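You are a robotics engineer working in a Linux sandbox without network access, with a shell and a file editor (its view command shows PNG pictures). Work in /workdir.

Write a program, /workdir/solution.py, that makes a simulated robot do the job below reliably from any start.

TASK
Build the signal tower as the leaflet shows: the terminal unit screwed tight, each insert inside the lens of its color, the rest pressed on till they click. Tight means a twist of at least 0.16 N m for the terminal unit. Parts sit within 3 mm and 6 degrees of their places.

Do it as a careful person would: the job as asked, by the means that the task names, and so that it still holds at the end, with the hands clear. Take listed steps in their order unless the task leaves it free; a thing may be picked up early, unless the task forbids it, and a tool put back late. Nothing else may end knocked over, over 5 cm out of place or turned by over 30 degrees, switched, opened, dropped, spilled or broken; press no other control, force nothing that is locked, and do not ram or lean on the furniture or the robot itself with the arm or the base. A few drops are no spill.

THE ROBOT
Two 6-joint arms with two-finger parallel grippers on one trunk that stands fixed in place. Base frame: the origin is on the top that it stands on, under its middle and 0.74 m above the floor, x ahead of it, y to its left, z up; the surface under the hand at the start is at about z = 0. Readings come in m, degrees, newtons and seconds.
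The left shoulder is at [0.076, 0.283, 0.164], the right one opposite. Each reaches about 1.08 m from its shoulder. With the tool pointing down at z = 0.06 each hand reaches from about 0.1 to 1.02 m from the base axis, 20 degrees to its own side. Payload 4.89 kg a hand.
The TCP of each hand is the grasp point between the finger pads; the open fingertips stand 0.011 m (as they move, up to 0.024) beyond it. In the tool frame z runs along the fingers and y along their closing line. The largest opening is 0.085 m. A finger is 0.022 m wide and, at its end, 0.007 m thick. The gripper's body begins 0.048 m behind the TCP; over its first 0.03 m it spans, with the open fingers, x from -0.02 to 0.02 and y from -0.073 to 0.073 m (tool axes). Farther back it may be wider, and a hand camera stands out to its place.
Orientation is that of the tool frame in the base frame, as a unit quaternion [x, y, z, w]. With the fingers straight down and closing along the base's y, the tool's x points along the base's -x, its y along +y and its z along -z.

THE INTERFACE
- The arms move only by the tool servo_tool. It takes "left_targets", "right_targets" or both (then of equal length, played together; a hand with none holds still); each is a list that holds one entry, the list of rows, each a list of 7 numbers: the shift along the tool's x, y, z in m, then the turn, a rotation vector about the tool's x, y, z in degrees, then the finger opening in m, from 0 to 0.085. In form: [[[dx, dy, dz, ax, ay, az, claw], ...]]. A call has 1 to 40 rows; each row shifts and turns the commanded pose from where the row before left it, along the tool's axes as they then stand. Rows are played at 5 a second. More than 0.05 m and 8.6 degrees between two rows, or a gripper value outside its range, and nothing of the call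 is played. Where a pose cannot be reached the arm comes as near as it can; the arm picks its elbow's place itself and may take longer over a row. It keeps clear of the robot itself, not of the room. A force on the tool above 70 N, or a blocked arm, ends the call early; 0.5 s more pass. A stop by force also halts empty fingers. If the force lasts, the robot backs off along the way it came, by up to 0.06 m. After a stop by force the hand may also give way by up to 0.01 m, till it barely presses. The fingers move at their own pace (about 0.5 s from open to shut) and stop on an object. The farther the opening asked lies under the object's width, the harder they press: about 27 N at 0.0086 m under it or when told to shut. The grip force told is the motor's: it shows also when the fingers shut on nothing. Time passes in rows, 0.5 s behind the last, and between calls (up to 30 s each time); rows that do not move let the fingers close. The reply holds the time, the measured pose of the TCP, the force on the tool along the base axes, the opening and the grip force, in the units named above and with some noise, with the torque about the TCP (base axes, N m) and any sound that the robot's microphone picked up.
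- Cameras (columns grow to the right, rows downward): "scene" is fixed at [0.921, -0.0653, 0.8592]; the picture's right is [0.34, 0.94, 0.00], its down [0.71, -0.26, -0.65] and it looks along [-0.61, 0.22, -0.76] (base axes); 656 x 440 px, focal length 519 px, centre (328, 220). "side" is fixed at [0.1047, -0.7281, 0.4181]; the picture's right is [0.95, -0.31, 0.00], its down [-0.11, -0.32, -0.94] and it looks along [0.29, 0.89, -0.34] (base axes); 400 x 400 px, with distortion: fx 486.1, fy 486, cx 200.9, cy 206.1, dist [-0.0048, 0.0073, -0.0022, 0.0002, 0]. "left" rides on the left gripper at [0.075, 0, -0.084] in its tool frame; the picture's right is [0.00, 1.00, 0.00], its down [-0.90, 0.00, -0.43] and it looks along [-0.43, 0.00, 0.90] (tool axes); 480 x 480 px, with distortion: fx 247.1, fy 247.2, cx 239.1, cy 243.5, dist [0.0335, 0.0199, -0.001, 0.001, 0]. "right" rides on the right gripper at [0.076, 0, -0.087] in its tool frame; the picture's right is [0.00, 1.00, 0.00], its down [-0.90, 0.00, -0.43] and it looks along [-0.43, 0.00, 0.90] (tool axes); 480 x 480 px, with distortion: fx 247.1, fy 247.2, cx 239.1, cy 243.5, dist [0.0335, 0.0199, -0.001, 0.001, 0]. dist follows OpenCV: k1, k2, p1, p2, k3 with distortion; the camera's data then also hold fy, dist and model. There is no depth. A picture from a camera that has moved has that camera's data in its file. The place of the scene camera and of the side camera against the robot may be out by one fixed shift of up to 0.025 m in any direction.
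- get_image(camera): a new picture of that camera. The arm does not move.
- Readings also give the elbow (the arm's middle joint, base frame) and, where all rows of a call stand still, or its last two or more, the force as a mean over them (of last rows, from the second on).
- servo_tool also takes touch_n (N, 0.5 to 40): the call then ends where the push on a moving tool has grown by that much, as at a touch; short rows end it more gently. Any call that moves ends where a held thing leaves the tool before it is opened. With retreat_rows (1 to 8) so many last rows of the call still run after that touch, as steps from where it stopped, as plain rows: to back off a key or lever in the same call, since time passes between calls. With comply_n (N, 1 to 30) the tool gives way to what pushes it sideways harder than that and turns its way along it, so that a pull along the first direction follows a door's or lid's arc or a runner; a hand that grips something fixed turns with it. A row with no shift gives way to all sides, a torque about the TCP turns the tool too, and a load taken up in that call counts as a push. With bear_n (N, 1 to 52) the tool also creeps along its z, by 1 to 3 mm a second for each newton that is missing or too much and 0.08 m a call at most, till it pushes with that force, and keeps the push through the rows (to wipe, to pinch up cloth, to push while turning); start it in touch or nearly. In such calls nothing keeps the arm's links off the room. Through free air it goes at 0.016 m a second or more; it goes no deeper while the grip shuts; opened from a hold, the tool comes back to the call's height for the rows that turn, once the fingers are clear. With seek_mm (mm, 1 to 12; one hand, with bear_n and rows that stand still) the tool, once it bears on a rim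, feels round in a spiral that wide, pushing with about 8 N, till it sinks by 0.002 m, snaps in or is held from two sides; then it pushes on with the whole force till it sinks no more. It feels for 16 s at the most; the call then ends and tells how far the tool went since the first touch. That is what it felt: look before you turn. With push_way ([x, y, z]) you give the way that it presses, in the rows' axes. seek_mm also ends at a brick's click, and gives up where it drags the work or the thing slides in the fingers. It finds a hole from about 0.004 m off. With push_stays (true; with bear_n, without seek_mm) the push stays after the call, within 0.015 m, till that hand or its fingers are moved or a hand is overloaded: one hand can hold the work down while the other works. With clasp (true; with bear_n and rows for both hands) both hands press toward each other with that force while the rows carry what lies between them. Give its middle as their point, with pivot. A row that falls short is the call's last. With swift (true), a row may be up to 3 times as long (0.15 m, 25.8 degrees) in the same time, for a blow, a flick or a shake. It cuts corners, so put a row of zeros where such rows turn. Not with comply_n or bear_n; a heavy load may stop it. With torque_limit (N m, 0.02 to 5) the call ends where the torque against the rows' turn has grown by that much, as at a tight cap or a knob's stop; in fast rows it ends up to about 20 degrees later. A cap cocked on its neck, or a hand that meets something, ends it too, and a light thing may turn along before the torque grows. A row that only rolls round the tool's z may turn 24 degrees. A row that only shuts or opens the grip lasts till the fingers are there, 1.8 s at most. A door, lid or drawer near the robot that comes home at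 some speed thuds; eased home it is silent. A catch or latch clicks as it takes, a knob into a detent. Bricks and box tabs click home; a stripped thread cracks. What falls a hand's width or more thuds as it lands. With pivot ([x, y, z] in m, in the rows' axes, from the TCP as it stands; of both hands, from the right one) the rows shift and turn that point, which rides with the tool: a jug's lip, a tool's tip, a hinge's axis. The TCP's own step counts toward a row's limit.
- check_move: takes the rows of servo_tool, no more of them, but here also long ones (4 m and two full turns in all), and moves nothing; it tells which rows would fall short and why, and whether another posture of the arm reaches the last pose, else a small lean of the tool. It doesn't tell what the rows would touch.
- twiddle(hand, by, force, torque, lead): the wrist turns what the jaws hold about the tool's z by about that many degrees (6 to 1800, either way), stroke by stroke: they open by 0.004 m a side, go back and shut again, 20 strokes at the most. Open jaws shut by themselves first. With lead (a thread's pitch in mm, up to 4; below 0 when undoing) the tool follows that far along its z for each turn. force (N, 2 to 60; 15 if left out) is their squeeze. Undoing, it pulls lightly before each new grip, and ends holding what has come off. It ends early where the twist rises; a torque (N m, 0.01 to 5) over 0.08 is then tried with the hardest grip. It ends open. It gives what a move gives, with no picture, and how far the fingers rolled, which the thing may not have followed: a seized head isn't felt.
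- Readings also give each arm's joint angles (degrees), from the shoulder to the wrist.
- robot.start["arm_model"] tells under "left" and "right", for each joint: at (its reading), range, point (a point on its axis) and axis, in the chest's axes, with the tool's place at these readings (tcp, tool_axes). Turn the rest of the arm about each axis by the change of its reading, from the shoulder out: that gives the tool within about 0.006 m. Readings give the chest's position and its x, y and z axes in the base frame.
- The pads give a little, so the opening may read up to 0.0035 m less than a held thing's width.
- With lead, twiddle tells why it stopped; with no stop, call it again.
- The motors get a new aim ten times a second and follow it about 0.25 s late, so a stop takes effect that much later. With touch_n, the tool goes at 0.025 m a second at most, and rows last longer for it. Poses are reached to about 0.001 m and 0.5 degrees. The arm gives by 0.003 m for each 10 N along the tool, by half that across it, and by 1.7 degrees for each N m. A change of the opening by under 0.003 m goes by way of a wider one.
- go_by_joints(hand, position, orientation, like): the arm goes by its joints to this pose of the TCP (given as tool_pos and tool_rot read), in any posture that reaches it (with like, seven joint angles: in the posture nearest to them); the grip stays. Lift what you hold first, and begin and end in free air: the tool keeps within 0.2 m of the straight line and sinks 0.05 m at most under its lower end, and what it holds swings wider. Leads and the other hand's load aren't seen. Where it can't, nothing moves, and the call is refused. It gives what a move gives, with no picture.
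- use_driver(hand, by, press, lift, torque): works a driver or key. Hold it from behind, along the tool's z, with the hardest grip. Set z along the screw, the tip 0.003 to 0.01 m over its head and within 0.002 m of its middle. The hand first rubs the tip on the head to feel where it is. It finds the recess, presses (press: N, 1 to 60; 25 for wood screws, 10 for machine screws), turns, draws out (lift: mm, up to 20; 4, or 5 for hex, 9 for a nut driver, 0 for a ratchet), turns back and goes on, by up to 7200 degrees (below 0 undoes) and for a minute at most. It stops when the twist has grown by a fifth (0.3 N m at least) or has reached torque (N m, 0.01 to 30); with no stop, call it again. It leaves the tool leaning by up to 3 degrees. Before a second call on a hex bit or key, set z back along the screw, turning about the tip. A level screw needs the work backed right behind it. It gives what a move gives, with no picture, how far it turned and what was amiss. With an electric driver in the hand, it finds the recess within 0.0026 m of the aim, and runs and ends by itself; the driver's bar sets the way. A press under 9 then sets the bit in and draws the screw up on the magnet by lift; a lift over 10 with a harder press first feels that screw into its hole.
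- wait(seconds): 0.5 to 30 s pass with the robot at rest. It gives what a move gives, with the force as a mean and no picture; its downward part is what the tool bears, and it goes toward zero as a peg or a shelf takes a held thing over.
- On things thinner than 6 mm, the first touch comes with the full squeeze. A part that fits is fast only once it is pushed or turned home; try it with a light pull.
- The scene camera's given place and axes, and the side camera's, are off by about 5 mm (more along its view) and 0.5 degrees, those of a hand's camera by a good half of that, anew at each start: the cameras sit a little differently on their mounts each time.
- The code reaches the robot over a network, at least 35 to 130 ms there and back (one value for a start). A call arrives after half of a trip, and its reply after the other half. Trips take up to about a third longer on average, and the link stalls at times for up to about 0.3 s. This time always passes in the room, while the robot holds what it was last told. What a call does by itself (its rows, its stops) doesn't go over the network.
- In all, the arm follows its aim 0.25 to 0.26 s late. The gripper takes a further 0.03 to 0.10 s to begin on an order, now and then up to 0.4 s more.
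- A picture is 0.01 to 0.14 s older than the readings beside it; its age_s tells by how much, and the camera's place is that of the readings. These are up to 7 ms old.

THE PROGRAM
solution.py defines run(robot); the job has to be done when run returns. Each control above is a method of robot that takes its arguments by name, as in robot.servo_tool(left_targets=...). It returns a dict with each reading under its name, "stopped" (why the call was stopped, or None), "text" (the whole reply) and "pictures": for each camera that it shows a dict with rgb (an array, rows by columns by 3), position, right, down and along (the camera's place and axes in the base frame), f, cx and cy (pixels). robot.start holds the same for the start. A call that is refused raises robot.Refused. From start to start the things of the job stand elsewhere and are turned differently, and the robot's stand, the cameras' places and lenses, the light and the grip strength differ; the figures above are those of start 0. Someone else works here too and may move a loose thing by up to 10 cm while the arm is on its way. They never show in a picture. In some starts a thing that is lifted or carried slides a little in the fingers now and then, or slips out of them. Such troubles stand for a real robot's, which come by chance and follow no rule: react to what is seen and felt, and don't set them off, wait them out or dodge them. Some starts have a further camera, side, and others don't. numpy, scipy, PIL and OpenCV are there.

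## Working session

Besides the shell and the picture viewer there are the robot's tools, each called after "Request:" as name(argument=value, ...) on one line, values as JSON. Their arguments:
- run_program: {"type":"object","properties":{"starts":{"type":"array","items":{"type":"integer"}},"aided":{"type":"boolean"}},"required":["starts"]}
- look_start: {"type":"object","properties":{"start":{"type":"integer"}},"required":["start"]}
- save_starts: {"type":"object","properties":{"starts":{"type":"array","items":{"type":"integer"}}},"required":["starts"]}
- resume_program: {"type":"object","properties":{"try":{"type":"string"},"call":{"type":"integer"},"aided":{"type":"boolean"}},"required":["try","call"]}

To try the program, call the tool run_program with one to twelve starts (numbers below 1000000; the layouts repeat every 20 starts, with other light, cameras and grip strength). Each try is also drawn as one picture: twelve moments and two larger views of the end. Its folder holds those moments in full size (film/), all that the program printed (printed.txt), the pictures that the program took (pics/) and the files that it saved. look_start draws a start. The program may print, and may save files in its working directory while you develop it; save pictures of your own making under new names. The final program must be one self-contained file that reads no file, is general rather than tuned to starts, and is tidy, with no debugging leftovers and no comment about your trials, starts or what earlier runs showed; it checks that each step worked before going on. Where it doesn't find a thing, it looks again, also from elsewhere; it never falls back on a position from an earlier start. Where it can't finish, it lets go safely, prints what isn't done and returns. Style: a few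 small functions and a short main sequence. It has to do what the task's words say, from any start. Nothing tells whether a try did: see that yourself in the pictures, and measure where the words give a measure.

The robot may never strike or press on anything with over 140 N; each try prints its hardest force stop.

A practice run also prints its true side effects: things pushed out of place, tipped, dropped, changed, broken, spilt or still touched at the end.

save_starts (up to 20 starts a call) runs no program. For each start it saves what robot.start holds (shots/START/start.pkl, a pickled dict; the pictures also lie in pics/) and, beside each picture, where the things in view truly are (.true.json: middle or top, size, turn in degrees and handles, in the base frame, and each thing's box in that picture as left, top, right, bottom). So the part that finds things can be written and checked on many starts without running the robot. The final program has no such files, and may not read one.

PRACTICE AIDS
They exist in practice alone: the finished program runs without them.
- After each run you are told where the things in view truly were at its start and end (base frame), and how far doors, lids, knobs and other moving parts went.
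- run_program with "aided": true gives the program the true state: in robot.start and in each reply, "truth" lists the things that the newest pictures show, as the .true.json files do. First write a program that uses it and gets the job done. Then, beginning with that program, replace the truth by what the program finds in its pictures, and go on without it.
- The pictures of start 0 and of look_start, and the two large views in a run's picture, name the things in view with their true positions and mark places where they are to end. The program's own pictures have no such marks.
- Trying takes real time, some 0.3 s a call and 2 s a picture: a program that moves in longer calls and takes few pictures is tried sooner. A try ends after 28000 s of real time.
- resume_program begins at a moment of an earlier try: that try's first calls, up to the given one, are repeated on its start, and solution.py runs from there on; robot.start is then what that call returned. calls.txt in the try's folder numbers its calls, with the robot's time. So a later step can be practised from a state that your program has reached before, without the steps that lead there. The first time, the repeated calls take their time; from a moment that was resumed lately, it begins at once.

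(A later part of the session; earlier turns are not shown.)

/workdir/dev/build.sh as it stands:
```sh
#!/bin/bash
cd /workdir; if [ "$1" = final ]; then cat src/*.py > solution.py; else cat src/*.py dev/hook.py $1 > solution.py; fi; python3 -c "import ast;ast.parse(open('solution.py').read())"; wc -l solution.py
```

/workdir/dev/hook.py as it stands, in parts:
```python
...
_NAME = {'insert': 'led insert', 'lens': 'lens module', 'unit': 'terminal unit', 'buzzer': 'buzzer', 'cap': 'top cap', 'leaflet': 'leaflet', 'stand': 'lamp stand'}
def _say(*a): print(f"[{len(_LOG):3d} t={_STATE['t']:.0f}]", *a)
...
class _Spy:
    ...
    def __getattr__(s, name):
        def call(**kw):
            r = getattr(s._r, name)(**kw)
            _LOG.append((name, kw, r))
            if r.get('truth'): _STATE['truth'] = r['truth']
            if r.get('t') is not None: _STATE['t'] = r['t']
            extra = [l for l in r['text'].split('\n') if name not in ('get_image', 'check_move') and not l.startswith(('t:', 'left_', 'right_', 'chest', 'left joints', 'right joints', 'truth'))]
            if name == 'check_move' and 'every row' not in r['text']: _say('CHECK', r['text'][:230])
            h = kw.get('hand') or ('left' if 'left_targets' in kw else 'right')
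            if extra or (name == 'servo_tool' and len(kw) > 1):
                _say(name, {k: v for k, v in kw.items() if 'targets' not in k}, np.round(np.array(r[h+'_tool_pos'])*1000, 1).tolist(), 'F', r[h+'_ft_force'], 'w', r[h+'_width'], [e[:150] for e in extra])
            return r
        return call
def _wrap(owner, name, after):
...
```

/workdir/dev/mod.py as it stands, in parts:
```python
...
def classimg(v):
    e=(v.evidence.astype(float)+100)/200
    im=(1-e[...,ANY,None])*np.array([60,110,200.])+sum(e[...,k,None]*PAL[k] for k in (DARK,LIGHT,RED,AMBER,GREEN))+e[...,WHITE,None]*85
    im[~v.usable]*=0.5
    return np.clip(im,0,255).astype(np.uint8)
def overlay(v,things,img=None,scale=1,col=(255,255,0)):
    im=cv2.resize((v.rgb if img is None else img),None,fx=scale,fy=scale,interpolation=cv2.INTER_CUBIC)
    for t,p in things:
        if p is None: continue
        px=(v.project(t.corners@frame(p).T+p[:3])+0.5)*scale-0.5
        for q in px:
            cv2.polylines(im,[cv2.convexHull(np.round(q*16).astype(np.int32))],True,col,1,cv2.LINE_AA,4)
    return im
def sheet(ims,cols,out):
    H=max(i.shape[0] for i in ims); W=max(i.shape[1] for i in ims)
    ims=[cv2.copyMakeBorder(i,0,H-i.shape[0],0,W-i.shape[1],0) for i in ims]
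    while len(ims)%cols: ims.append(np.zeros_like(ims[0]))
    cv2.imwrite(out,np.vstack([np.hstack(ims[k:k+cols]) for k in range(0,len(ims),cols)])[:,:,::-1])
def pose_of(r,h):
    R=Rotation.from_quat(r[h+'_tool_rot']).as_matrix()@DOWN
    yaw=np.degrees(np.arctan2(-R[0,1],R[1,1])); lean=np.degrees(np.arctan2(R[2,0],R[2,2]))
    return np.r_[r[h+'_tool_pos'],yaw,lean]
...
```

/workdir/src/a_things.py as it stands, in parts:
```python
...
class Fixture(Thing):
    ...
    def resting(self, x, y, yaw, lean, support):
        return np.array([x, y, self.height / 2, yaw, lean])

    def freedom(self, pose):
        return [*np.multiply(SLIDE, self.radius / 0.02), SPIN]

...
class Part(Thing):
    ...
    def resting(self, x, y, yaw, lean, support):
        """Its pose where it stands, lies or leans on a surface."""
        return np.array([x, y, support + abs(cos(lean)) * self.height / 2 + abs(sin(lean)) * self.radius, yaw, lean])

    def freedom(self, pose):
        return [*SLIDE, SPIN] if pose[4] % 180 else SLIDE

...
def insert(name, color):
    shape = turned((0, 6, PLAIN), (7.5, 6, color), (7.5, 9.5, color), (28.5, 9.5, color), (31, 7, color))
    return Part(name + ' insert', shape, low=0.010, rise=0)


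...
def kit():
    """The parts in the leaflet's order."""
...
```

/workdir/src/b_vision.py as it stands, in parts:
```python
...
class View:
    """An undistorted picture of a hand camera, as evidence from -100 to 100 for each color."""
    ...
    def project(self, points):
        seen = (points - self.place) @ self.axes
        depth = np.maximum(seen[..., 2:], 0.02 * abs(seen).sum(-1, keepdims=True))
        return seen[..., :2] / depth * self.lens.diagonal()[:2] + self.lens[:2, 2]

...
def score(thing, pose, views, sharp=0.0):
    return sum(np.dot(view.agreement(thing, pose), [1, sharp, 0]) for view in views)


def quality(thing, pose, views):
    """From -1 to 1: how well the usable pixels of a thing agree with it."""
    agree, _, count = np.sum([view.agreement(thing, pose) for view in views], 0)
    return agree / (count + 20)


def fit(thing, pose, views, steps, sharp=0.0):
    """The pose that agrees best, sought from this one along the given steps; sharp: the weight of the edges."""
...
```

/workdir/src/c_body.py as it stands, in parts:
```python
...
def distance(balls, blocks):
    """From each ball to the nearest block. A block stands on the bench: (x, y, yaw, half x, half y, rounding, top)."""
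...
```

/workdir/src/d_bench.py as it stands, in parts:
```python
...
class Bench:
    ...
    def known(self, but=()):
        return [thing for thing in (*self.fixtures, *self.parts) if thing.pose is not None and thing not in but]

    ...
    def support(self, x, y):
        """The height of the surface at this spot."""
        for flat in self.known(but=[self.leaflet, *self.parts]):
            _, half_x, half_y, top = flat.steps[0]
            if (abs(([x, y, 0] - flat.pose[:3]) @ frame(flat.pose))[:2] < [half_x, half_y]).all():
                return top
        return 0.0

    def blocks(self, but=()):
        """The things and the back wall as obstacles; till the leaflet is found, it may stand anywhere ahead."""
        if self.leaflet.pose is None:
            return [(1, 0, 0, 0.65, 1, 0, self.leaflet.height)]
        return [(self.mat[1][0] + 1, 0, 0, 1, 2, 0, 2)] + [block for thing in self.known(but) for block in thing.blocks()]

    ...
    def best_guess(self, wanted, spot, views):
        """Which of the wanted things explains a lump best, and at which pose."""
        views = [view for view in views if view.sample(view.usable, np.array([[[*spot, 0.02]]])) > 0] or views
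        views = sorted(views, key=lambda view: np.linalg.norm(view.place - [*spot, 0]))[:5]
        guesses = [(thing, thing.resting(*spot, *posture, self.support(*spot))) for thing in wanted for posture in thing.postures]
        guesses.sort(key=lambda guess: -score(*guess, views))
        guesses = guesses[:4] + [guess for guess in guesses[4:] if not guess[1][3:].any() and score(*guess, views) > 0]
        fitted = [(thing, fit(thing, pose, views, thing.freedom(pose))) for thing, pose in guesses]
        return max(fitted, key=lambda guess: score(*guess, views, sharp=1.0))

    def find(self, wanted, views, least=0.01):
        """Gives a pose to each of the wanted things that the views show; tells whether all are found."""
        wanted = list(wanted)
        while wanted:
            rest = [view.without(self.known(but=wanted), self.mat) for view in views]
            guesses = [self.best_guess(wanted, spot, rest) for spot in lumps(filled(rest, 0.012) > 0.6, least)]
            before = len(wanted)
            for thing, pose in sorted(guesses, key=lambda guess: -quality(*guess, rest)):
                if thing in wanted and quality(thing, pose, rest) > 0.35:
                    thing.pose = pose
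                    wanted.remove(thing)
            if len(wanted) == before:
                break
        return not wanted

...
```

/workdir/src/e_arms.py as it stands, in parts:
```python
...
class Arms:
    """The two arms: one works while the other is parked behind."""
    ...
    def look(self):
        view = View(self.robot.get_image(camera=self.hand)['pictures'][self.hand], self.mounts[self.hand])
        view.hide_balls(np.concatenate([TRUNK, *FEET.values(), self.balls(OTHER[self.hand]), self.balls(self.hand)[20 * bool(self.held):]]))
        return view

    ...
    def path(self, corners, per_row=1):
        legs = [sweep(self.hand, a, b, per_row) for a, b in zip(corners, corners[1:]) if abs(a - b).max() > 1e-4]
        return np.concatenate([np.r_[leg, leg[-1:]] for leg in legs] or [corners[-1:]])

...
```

```bash
cd /workdir && cut -c1-260 runs/014_start0/printed.txt | head -90
```

```text
[ 20 t=25]   find leaflet [565.7, 492.3, 132.5]
[ 20 t=25]   find base plate [308.1, 149.7, 22.0]
[ 38 t=45] CAL left 10 [ 0.2  3.8 -8. ] [-0.12  0.27  0.07] [309.7  150.18  22.    -0.06   0.  ]
[ 70 t=93] CAL right 10 [ 1.7  2.8 -0.8] [0.25 0.02 0.09] [309.35 149.59  22.    -0.07   0.  ]
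[ 70 t=93]   find lamp stand [378.1, 438.3, 6.0] err [-1.9, -1.7, 0.0]
[ 70 t=93]   find terminal unit [137.6, 122.7, 21.5] err [0.6, 0.7, -0.5]
[ 70 t=93]   find green insert [432.9, 138.4, 15.5] err [-2.1, -0.6, -0.5]
[ 70 t=93]   find green lens [432.9, -264.6, 25.5] err [-1.1, 0.4, -0.5]
[ 70 t=93]   find amber insert [391.1, 281.1, 15.5] err [-0.9, -1.9, -0.5]
[ 70 t=93]   find amber lens [336.8, -163.6, 25.5] err [-1.2, 1.4, -0.5]
[ 70 t=93]   find red insert [343.9, 266.9, 15.5] err [-1.1, -1.1, -0.5]
[ 70 t=93]   find red lens [411.2, 211.8, 25.5] err [-0.8, -0.2, -0.5]
[ 70 t=93]   find buzzer [265.3, 319.1, 18.5] err [0.3, -2.9, -0.5]
[ 70 t=93]   find top cap [322.2, 28.7, 10.0] err [-0.8, 1.7, 0.0]
[ 70 t=93] === BUILD terminal unit right
[ 70 t=93] hover terminal unit right
[ 72 t=122]   hover -> right [ 0.1376  0.1227  0.0277 75.      0.    ]
[ 73 t=122]   fine terminal unit [136.1, 121.4, 21.5] err [-0.9, -0.6, -0.5] moved [-1.5, -1.3, 0.0, 0.0, 0.0] q 0.69
[ 76 t=127] servo_tool {'touch_n': 5} [135.6, 121.8, 28.1] F [0.0, 0.3, 1.0] w 0.0771 []
[ 82 t=133]   fine terminal unit [310.1, 192.1, 121.3] yaw 90 lean -3.7 err [0.1, 3.1, -5.7] true tilt 1 moved [0.0, 3.9, -5.3, 0.0, -3.9] q 0.81
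[ 86 t=139] servo_tool {'touch_n': 3.5} [309.6, 147.1, 67.8] F [-0.3, 0.8, 0.7] w 0.0538 ["stopped in row 8 (right hand): the force on the tool changed by as much as was asked; the commanded pose now lies on the row's line, as far along as t"]
[ 89 t=170] twiddle {'hand': 'right', 'by': 540, 'force': 15, 'torque': 0.25, 'lead': 2.0} [310.0, 150.2, 62.2] F [0.1, 0.7, -0.3] w 0.0668 ['fingers rolled: 540.0', 'strokes: 4']
[ 90 t=216] twiddle {'hand': 'right', 'by': 540, 'force': 15, 'torque': 0.25, 'lead': 2.0} [310.3, 149.8, 60.3] F [0.3, -0.1, 0.1] w 0.067 ['fingers rolled: 494.0', 'strokes: 5', 'stopped: the twist at the wrist rose to the torque asked for']
[ 91 t=217] top terminal unit right
[ 94 t=223] servo_tool {'touch_n': 15} [309.3, 149.6, 97.1] F [0.2, 0.0, 1.0] w 0.0 ["stopped in row 16 (right hand): the force on the tool changed by as much as was asked; the commanded pose now lies on the row's line, as far along as "]
[ 95 t=224]   top -> right 0.0001
[ 95 t=224] === BUILD green insert right
[ 95 t=224] hover green insert right
[ 97 t=229]   hover -> right [ 0.4329  0.1384  0.034  90.      0.    ]
[ 98 t=229]   fine green insert [434.2, 139.3, 15.5] err [-0.8, 0.3, -0.5] moved [1.3, 0.9, 0.0, 0.0, 0.0] q 0.89
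[101 t=235] servo_tool {'touch_n': 5} [434.8, 140.9, 33.2] F [-1.0, 0.3, 0.7] w 0.0428 []
[107 t=240]   fine green insert [299.6, 190.5, 152.8] yaw 105 lean 4.9 err [0.6, 1.5, -3.2] moved [-0.1, 0.5, -3.5, 0.0, 4.8] q 0.83
[111 t=246] servo_tool {'touch_n': 3.5} [309.1, 150.5, 107.0] F [-0.5, 0.1, -0.6] w 0.0189 ["stopped in row 10 (right hand): the force on the tool changed by as much as was asked; the commanded pose now lies on the row's line, as far along as "]
[113 t=249] === BUILD green lens right
[113 t=249] hover green lens right
[115 t=253]   hover -> right [ 0.4329 -0.2646  0.0357  0.      0.    ]
[116 t=253]   fine green lens [433.8, -265.3, 25.5] err [-0.2, -0.3, -0.5] moved [0.9, -0.7, 0.0, 0.0, 0.0] q 0.81
[119 t=258] servo_tool {'touch_n': 5} [433.4, -265.4, 36.2] F [0.0, 0.0, 0.5] w 0.0772 []
[125 t=266]   fine green lens [338.0, 179.2, 160.5] yaw 45 lean -3.0 err [1.0, 1.2, -4.5] moved [1.3, 1.3, -5.0, 0.0, -2.7] q 0.92
[129 t=272] servo_tool {'touch_n': 17} [308.9, 148.8, 104.8] F [0.4, 0.9, 10.0] w 0.0526 []
[130 t=274] top green lens right
[133 t=280] servo_tool {'touch_n': 15} [309.1, 150.9, 141.3] F [-0.1, 0.0, 1.3] w 0.0 ['heard: snap', "stopped in row 16 (right hand): the force on the tool changed by as much as was asked; the commanded pose now lies on the row's line, as far along as "]
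[134 t=281]   top -> right 0.0003
[134 t=281] === BUILD amber insert right
[134 t=281] hover amber insert right
[136 t=284]   hover -> right [ 0.3911  0.2811  0.034  60.      0.    ]
[137 t=284]   fine amber insert [391.4, 282.6, 15.5] err [-0.6, -0.4, -0.5] moved [0.3, 1.6, 0.0, 0.0, 0.0] q 0.77
[140 t=289] servo_tool {'touch_n': 5} [390.7, 283.7, 32.9] F [-1.0, -0.1, 0.0] w 0.0429 []
[146 t=295]   fine amber insert [329.7, 183.9, 202.2] yaw 60 lean 15.4 err [-0.3, -1.1, 1.2] moved [-0.3, -0.6, 1.1, 0.0, 15.5] q 0.93
[150 t=301] servo_tool {'touch_n': 3.5} [312.0, 153.2, 149.4] F [0.1, -1.3, 0.9] w 0.0188 ["stopped in row 9 (right hand): the force on the tool changed by as much as was asked; the commanded pose now lies on the row's line, as far along as t"]
the amber insert does not go into its place; trying again
[151 t=302] SETDOWN right
[154 t=305]   fine amber insert [196.8, -17.6, 91.4] yaw 60 lean 0.7 err [-0.2, -1.6, 1.4] true tilt 16 moved [-0.1, -0.1, 0.5, 0.0, 0.7] q 0.92
[156 t=309] servo_tool {'touch_n': 3} [197.7, -11.0, 34.9] F [0.5, 0.4, 0.8] w 0.0188 ["stopped in row 11 (right hand): the force on the tool changed by as much as was asked; the commanded pose now lies on the row's line, as far along as "]
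[158 t=311] hover amber insert right
[160 t=313]   hover -> right [ 0.1953 -0.015   0.034  60.      0.    ]
[161 t=313]   fine amber insert [193.7, -17.5, 15.5] err [-0.3, 0.5, -0.5] moved [-1.7, -2.5, 0.0, 0.0, 0.0] q 0.72
[164 t=319] servo_tool {'touch_n': 5} [193.3, -18.3, 32.8] F [0.0, 0.4, -0.9] w 0.0432 []
[170 t=325]   fine amber insert [329.8, 183.2, 200.0] yaw 60 lean 15.2 err [-0.2, -0.8, 1.0] true tilt 1 moved [-0.8, -1.4, 1.1, 0.0, 15.3] q 0.94
[174 t=331] servo_tool {'touch_n': 3.5} [313.4, 155.6, 147.7] F [1.3, -0.1, -0.7] w 0.0187 ["stopped in row 9 (right hand): the force on the tool changed by as much as was asked; the commanded pose now lies on the row's line, as far along as t"]
the amber insert does not go into its place; trying again
[175 t=333] SETDOWN right
[178 t=335]   fine amber insert [198.7, -15.1, 85.0] yaw 60 lean -4.3 err [0.7, 0.9, -4.0] true tilt 15 moved [0.8, 1.5, -5.0, 0.0, -4.6] q 0.94
[180 t=340] servo_tool {'touch_n': 3} [198.7, -12.6, 34.3] F [-0.7, 1.2, 0.0] w 0.0187 ["stopped in row 14 (right hand): the force on the tool changed by as much as was asked; the commanded pose now lies on the row's line, as far along as "]
[182 t=342] hover amber insert right
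[184 t=344]   hover -> right [ 0.1972 -0.0153  0.034  60.      0.    ]
[185 t=344]   fine amber insert [194.3, -18.9, 15.5] err [-0.7, 0.1, -0.5] moved [-2.8, -3.7, 0.0, 0.0, 0.0] q 0.72
[188 t=350] servo_tool {'touch_n': 5} [194.6, -18.8, 33.9] F [0.0, 0.2, 0.2] w 0.0428 []
[194 t=356]   fine amber insert [329.9, 184.5, 197.7] yaw 60 lean 12.5 err [-0.1, 0.5, -1.3] true tilt 1 moved [0.5, 0.9, -1.1, 0.0, 12.5] q 0.94
[198 t=362] servo_tool {'touch_n': 3.5} [310.5, 152.0, 150.1] F [0.5, 0.0, 0.9] w 0.0187 ["stopped in row 9 (right hand): the force on the tool changed by as much as was asked; the commanded pose now lies on the row's line, as far along as t"]
the amber insert does not go into its place; trying again
[199 t=363] SETDOWN right
[202 t=365]   fine amber insert [197.8, -16.4, 88.8] yaw 60 lean -1.1 err [-0.2, -0.4, -1.2] true tilt 13 moved [-0.1, -0.1, -0.3, 0.0, -1.0] q 0.92
[204 t=370] servo_tool {'touch_n': 3} [197.4, -12.9, 34.4] F [0.6, 0.6, 0.6] w 0.0187 ["stopped in row 13 (right hand): the force on the tool changed by as much as was asked; the commanded pose now lies on the row's line, as far along as "]
[206 t=372] hover amber insert right
[208 t=374]   hover -> right [ 0.1958 -0.0156  0.034  60.      0.    ]
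[209 t=374]   fine amber insert [193.6, -18.9, 15.5] err [-0.4, 0.1, -0.5] moved [-2.2, -3.3, 0.0, 0.0, 0.0] q 0.72
[212 t=380] servo_tool {'touch_n': 5} [192.7, -17.7, 34.2] F [0.0, -0.3, 0.1] w 0.0436 []
[218 t=386]   fine amber insert [329.5, 184.3, 202.3] yaw 60 lean 13.2 err [0.5, 0.3, -0.7] moved [0.1, 0.2, -0.9, 0.0, 13.0] q 0.94
[222 t=392] servo_tool {'touch_n': 3.5} [311.7, 152.8, 150.3] F [-0.6, 1.2, 1.1] w 0.0187 ["stopped in row 8 (right hand): the force on the tool changed by as much as was asked; the commanded pose now lies on the row's line, as far along as t"]
the amber insert does not go into its place; trying again
[223 t=394] SETDOWN right
[226 t=396]   fine amber insert [196.6, -14.2, 90.5] yaw 60 lean -1.5 err [-0.4, -0.2, -1.5] true tilt 13 moved [0.1, 0.2, -0.7, 0.0, -1.4] q 0.93
[228 t=400] servo_tool {'touch_n': 3} [198.1, -12.3, 34.8] F [-0.2, -0.4, 1.7] w 0.0187 ["stopped in row 12 (right hand): the force on the tool changed by as much as was asked; the commanded pose now lies on the row's line, as far along as "]
[230 t=403] hover amber insert right
[232 t=405]   hover -> right [ 0.1959 -0.0161  0.034  60.      0.    ]
[233 t=405]   fine amber insert [193.9, -18.7, 15.5] err [-0.1, 0.3, -0.5] moved [-2.1, -2.6, 0.0, 0.0, 0.0] q 0.72
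[236 t=410] servo_tool {'touch_n': 5} [193.6, -17.9, 34.1] F [-0.4, 0.3, -0.4] w 0.0437 []
[242 t=416]   fine amber insert [328.9, 184.7, 197.4] yaw 60 lean 11.6 err [-0.1, 0.7, -2.6] true tilt 1 moved [0.5, 0.9, -2.0, 0.0, 11.7] q 0.94
[246 t=422] servo_tool {'touch_n': 3.5} [311.0, 152.2, 149.6] F [0.5, 1.0, 0.5] w 0.0188 ["stopped in row 10 (right hand): the force on the tool changed by as much as was asked; the commanded pose now lies on the row's line, as far along as "]
```

View /workdir/runs/014_start0/film.png

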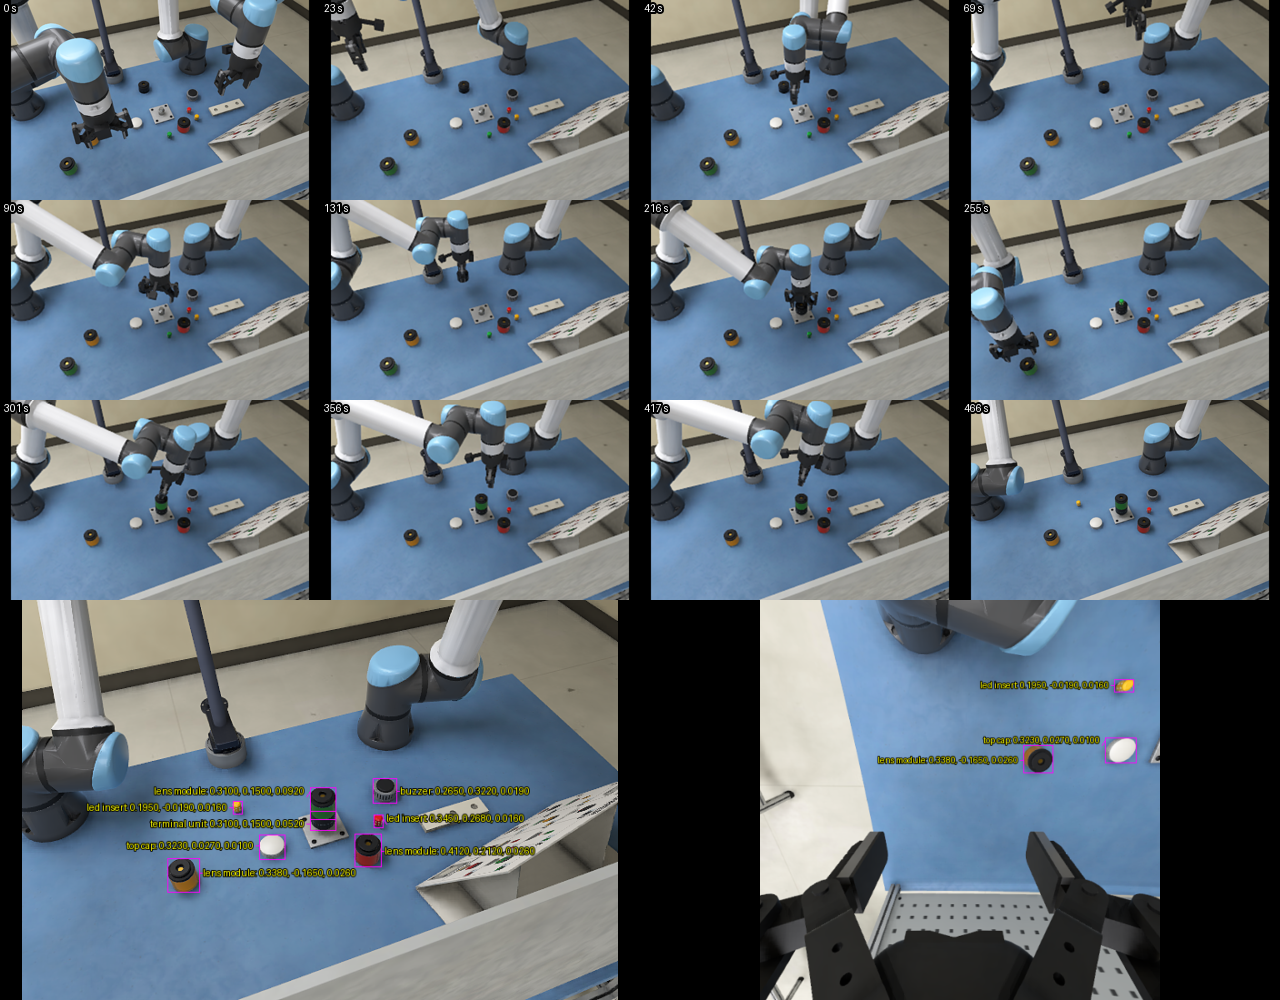

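```bash
cd /workdir && cat > dev/logs.py <<'EOF'
import pickle, glob, numpy as np
def load(run, s):
    d=pickle.load(open(f'/workdir/runs/{run:03d}_start{s}/log.pkl','rb'))
    last=d['start']; out=[]
    for k,(name,kw,r) in enumerate(d['log']):
        if 'left_tool_pos' in r and r['left_tool_pos'] is not None: last=r
        if name=='get_image': out.append(dict(k=k+1,hand=kw['camera'],pic=r['pictures'][kw['camera']],read=last,truth=r.get('truth')))
    return d,out
EOF
cat > tmp/t3.py <<'EOF'
import sys; sys.path.insert(0,'dev')
from mod import *; from logs import *
d,P=load(14,0)
mount=np.r_[np.array([1.7,2.8,-0.8])/1000,np.radians([0.25,0.02,0.09])]
K={p.name:p for p in kit()}
ims=[]
for k,name in ((82,'terminal unit'),(107,'green insert'),(125,'green lens'),(146,'amber insert')):
    e=[e for e in P if e['k']==k][0]
    v=View(e['pic'],mount); tool=pose_of(e['read'],'right')
    t=min(e['truth'],key=lambda t:np.linalg.norm(np.array(t['centre'])-tool[:3])); print(t, tool)
    pose=np.r_[t['centre'],0,0]
    c=v.project(pose[:3]).astype(int); w=100 if 'ins' not in name else 50; S=400//(2*w)
    for im in (cv2.resize(v.rgb,None,fx=S,fy=S,interpolation=cv2.INTER_CUBIC),overlay(v,[(K[name],pose)],scale=S),overlay(v,[],classimg(v),scale=S)):
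        ims.append(im[(c[1]-w)*S:(c[1]+w)*S,(c[0]-w)*S:(c[0]+w)*S])
sheet([ims[i*3+j] for j in range(3) for i in range(4)],4,'tmp/a.png')
EOF
python3 tmp/t3.py
```

```text
{'name': 'terminal unit', 'centre': [0.31, 0.189, 0.127], 'size': [0.054, 0.054, 0.043], 'yaw': -20.0, 'tilt': 1, 'foot_top_z': [0.105, 0.148]} [ 3.10100000e-01  1.88600000e-01  1.32400000e-01  8.95137548e+01
 -1.37550035e-03]
{'name': 'led insert', 'centre': [0.299, 0.189, 0.156], 'size': [0.019, 0.019, 0.031], 'yaw': 100.0, 'tilt': 0, 'foot_top_z': [0.141, 0.172]} [  0.2998       0.1897       0.1758     104.9538815    0.11198661]
{'name': 'lens module', 'centre': [0.337, 0.178, 0.165], 'size': [0.054, 0.054, 0.051], 'yaw': -124.0, 'tilt': 0, 'foot_top_z': [0.14, 0.191]} [ 0.3372      0.1784      0.1759     44.92304204 -0.55501535]
{'name': 'led insert', 'centre': [0.33, 0.185, 0.201], 'size': [0.019, 0.019, 0.031], 'yaw': -22.0, 'tilt': 0, 'foot_top_z': [0.186, 0.217]} [ 0.3297      0.1838      0.22       60.25715074  0.09909901]
```

View /workdir/tmp/a.png

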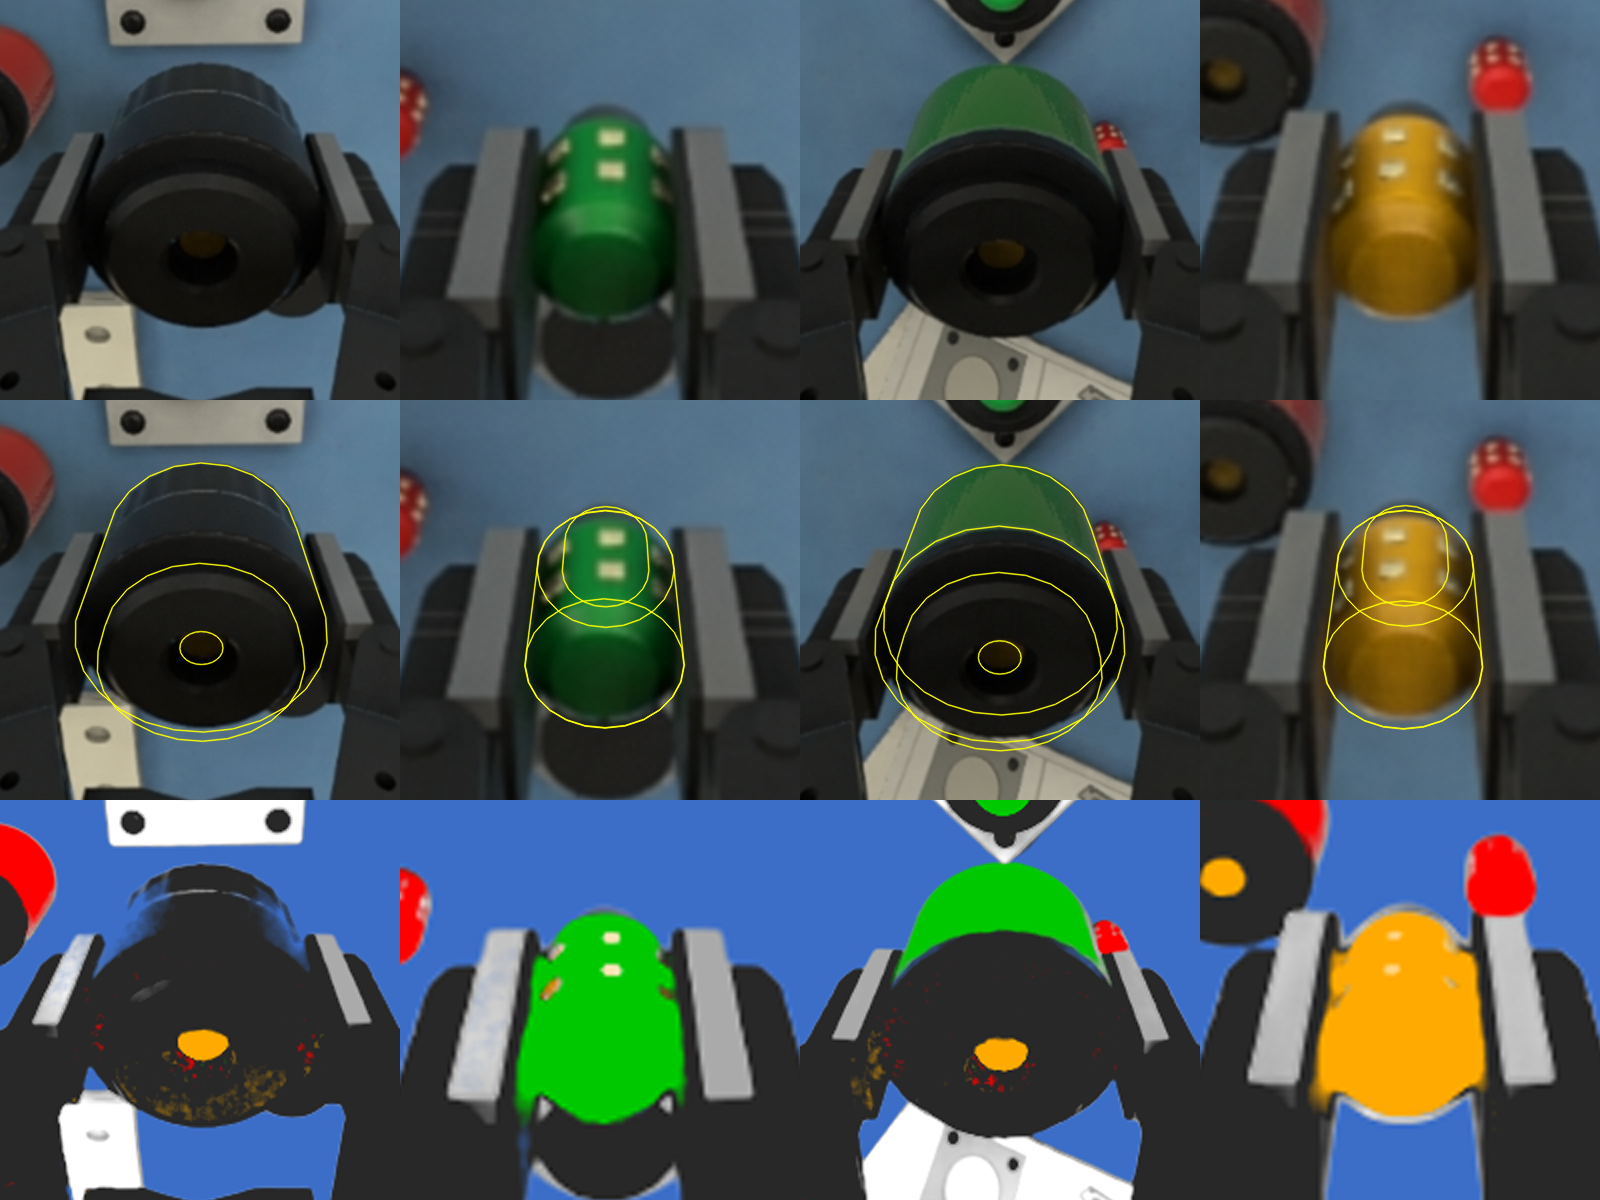

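```bash
cd /workdir && cat > tmp/t4.py <<'EOF'
import sys; sys.path.insert(0,'dev')
from logs import *
d,P=load(14,0)
for k in range(72,92):
    name,kw,r=d['log'][k]
    print(k+1,name,list((r.get('pictures') or {}).keys()),r.get('right_tool_pos'),[(t['name'],t['centre']) for t in r.get('truth') or [] if 'term' in t['name']], len(r.get('truth') or []))
print(d['log'][85][2]['text'])
EOF
python3 tmp/t4.py; du -sh runs/014_start0; df -h /workdir | tail -1
```

```text
73 get_image ['right'] None [('terminal unit', [0.137, 0.122, 0.022])] 10
74 servo_tool [] [0.1377, 0.1234, 0.1027] [('terminal unit', [0.137, 0.122, 0.022])] 10
75 servo_tool [] [0.1363, 0.1217, 0.0802] [('terminal unit', [0.137, 0.122, 0.022])] 10
76 servo_tool [] [0.1356, 0.1218, 0.0281] [('terminal unit', [0.137, 0.122, 0.022])] 10
77 servo_tool [] [0.1356, 0.1218, 0.0281] [('terminal unit', [0.137, 0.122, 0.022])] 10
78 servo_tool [] [0.1359, 0.1219, 0.0273] [('terminal unit', [0.136, 0.122, 0.022])] 10
79 servo_tool [] [0.137, 0.1209, 0.1036] [('terminal unit', [0.137, 0.121, 0.098])] 10
80 check_move [] None [('terminal unit', [0.138, 0.121, 0.097])] 10
81 servo_tool [] [0.3101, 0.1886, 0.1324] [('terminal unit', [0.31, 0.189, 0.127])] 11
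82 get_image ['right'] None [('terminal unit', [0.31, 0.189, 0.127])] 11
83 servo_tool [] [0.3086, 0.1458, 0.1368] [('terminal unit', [0.309, 0.147, 0.131])] 11
84 servo_tool [] [0.3089, 0.145, 0.0976] [('terminal unit', [0.309, 0.146, 0.092])] 11
85 servo_tool [] [0.3102, 0.1455, 0.0799] [('terminal unit', [0.31, 0.146, 0.074])] 11
86 servo_tool [] [0.3096, 0.1471, 0.0678] [('terminal unit', [0.31, 0.148, 0.062])] 11
87 servo_tool [] [0.3093, 0.1458, 0.0678] [('terminal unit', [0.31, 0.15, 0.058])] 11
88 servo_tool [] [0.3095, 0.1493, 0.0638] [('terminal unit', [0.31, 0.15, 0.058])] 11
89 twiddle [] [0.31, 0.1502, 0.0622] [('terminal unit', [0.31, 0.15, 0.055])] 11
90 twiddle [] [0.3103, 0.1498, 0.0603] [('terminal unit', [0.31, 0.15, 0.052])] 11
91 servo_tool [] [0.3102, 0.1497, 0.0603] [('terminal unit', [0.31, 0.15, 0.052])] 11
92 servo_tool [] [0.3101, 0.1495, 0.1099] [('terminal unit', [0.31, 0.15, 0.052])] 11
t: 138.8
left_tool_pos: [-0.2536, 0.6372, 0.3787]
left_tool_rot: [0.954, -0.3, 0.001, -0.001]
left_ft_force: [0.0, -2.0, 0.4]
left_wrist_torque: [-0.01, 0.0, -0.01]
left_width: 0.0852
left_finger_force: 0.0
left_joint angles: [-165.9, -17.9, 0.0, 100.2, 82.1, 89.9, -20.8]
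left_elbow: [0.1852, 0.3965, 0.571]
right_tool_pos: [0.3096, 0.1471, 0.0678]
right_tool_rot: [-0.706, 0.707, 0.02, 0.024]
right_ft_force: [-0.3, 0.8, 0.7]
right_wrist_torque: [0.02, -0.01, 0.0]
right_width: 0.0538
right_finger_force: 26.5
right_joint angles: [53.0, 25.5, 0.0, 102.9, 131.5, 88.1, -36.9]
right_elbow: [0.1657, -0.2705, 0.5466]
right joints allow a turn about the tool's z of: [210.0, -130.0]
chest position: [0.0, 0.0, 0.164]
chest axes: [[1.0, 0.0, 0.0], [0.0, 1.0, 0.0], [0.0, 0.0, 1.0]]
stopped in row 8 (right hand): the force on the tool changed by as much as was asked; the commanded pose now lies on the row's line, as far along as the tool got
50M	runs/014_start0
/dev/vda        252G  1.9G   80G   3% /
```

```bash
cd /workdir && python3 - <<'EOF'
import re
p='src/d_bench.py'; s=open(p).read()
s=s.replace("""        views = sorted(views, key=lambda view: np.linalg.norm(view.place - [*spot, 0]))[:5]
        guesses = [(thing, thing.resting(*spot, *posture, self.support(*spot))) for thing in wanted for posture in thing.postures]
        guesses.sort(key=lambda guess: -score(*guess, views))
        guesses = guesses[:4] + [guess for guess in guesses[4:] if not guess[1][3:].any() and score(*guess, views) > 0]
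        fitted = [(thing, fit(thing, pose, views, thing.freedom(pose))) for thing, pose in guesses]
        return max(fitted, key=lambda guess: score(*guess, views, sharp=1.0))
""","""        near = sorted(views, key=lambda view: np.linalg.norm(view.place - [*spot, 0]))[:5]
        guesses = [(thing, thing.resting(*spot, *posture, self.support(*spot))) for thing in wanted for posture in thing.postures]
        guesses.sort(key=lambda guess: -score(*guess, near))
        guesses = guesses[:4] + [guess for guess in guesses[4:] if not guess[1][3:].any() and score(*guess, near) > 0]
        fitted = [(thing, fit(thing, pose, near, thing.freedom(pose))) for thing, pose in guesses]
        return max(fitted, key=lambda guess: score(*guess, views, sharp=1.0))
""")
s=s.replace("""            for thing, pose in sorted(guesses, key=lambda guess: -quality(*guess, rest)):
                if thing in wanted and quality(thing, pose, rest) > 0.35:
""","""            for thing, pose in sorted(guesses, key=lambda guess: -score(*guess, rest)):
                taken = [block for part in self.known(but=[*self.fixtures, *wanted]) for block in part.blocks()]
                if thing in wanted and quality(thing, pose, rest) > 0.35 and distance(np.r_[pose[:3], 0.006], taken) > 0:
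""")
open(p,'w').write(s)
p='dev/hook.py'; s=open(p).read()
s=s.replace("""            return r
        return call""","""            _track(name, kw, r, h)
            return r
        return call
_TR = dict(rel=None, loose={})
def _track(name, kw, r, h):
    arms = _STATE.get('arms')
    if not arms or not r.get('truth') or name in ('get_image', 'check_move'): return
    if arms.held:
        h = arms.hand; p = np.array(r[h+'_tool_pos']); R = Rotation.from_quat(r[h+'_tool_rot']).as_matrix()
        ts = [t for t in r['truth'] if t['name'] == _NAME[arms.held.name.split()[-1]]]
        if not ts: _say('    TRACK held part not in truth'); return
        t = min(ts, key=lambda t: np.linalg.norm(t['centre'] - p))
        rel = np.r_[(t['centre'] - p) @ R * 1000, t['tilt'] - abs(np.degrees(np.arccos(-R[2, 2])))]
        if _TR['rel'] is None: _TR['rel'] = rel
        if abs(rel - _TR['rel'])[:3].max() > 1.8 or abs(rel - _TR['rel'])[3] > 2.5:
            _say('    TRACK slide', arms.held.name, np.round(_TR['rel'], 1), '->', np.round(rel, 1), 'tcp', np.round(p*1000), kw.get('touch_n', '')); _TR['rel'] = rel
    else: _TR['rel'] = None
_init = Arms.__init__
def _init2(s, *a): _init(s, *a); _STATE['arms'] = s
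Arms.__init__ = _init2""")
open(p,'w').write(s)
EOF
cat > dev/passive.py <<'EOF'
def check_hold(arms):
    arms.look()
EOF
dev/build.sh dev/passive.py
```

```text
1057 solution.py
```

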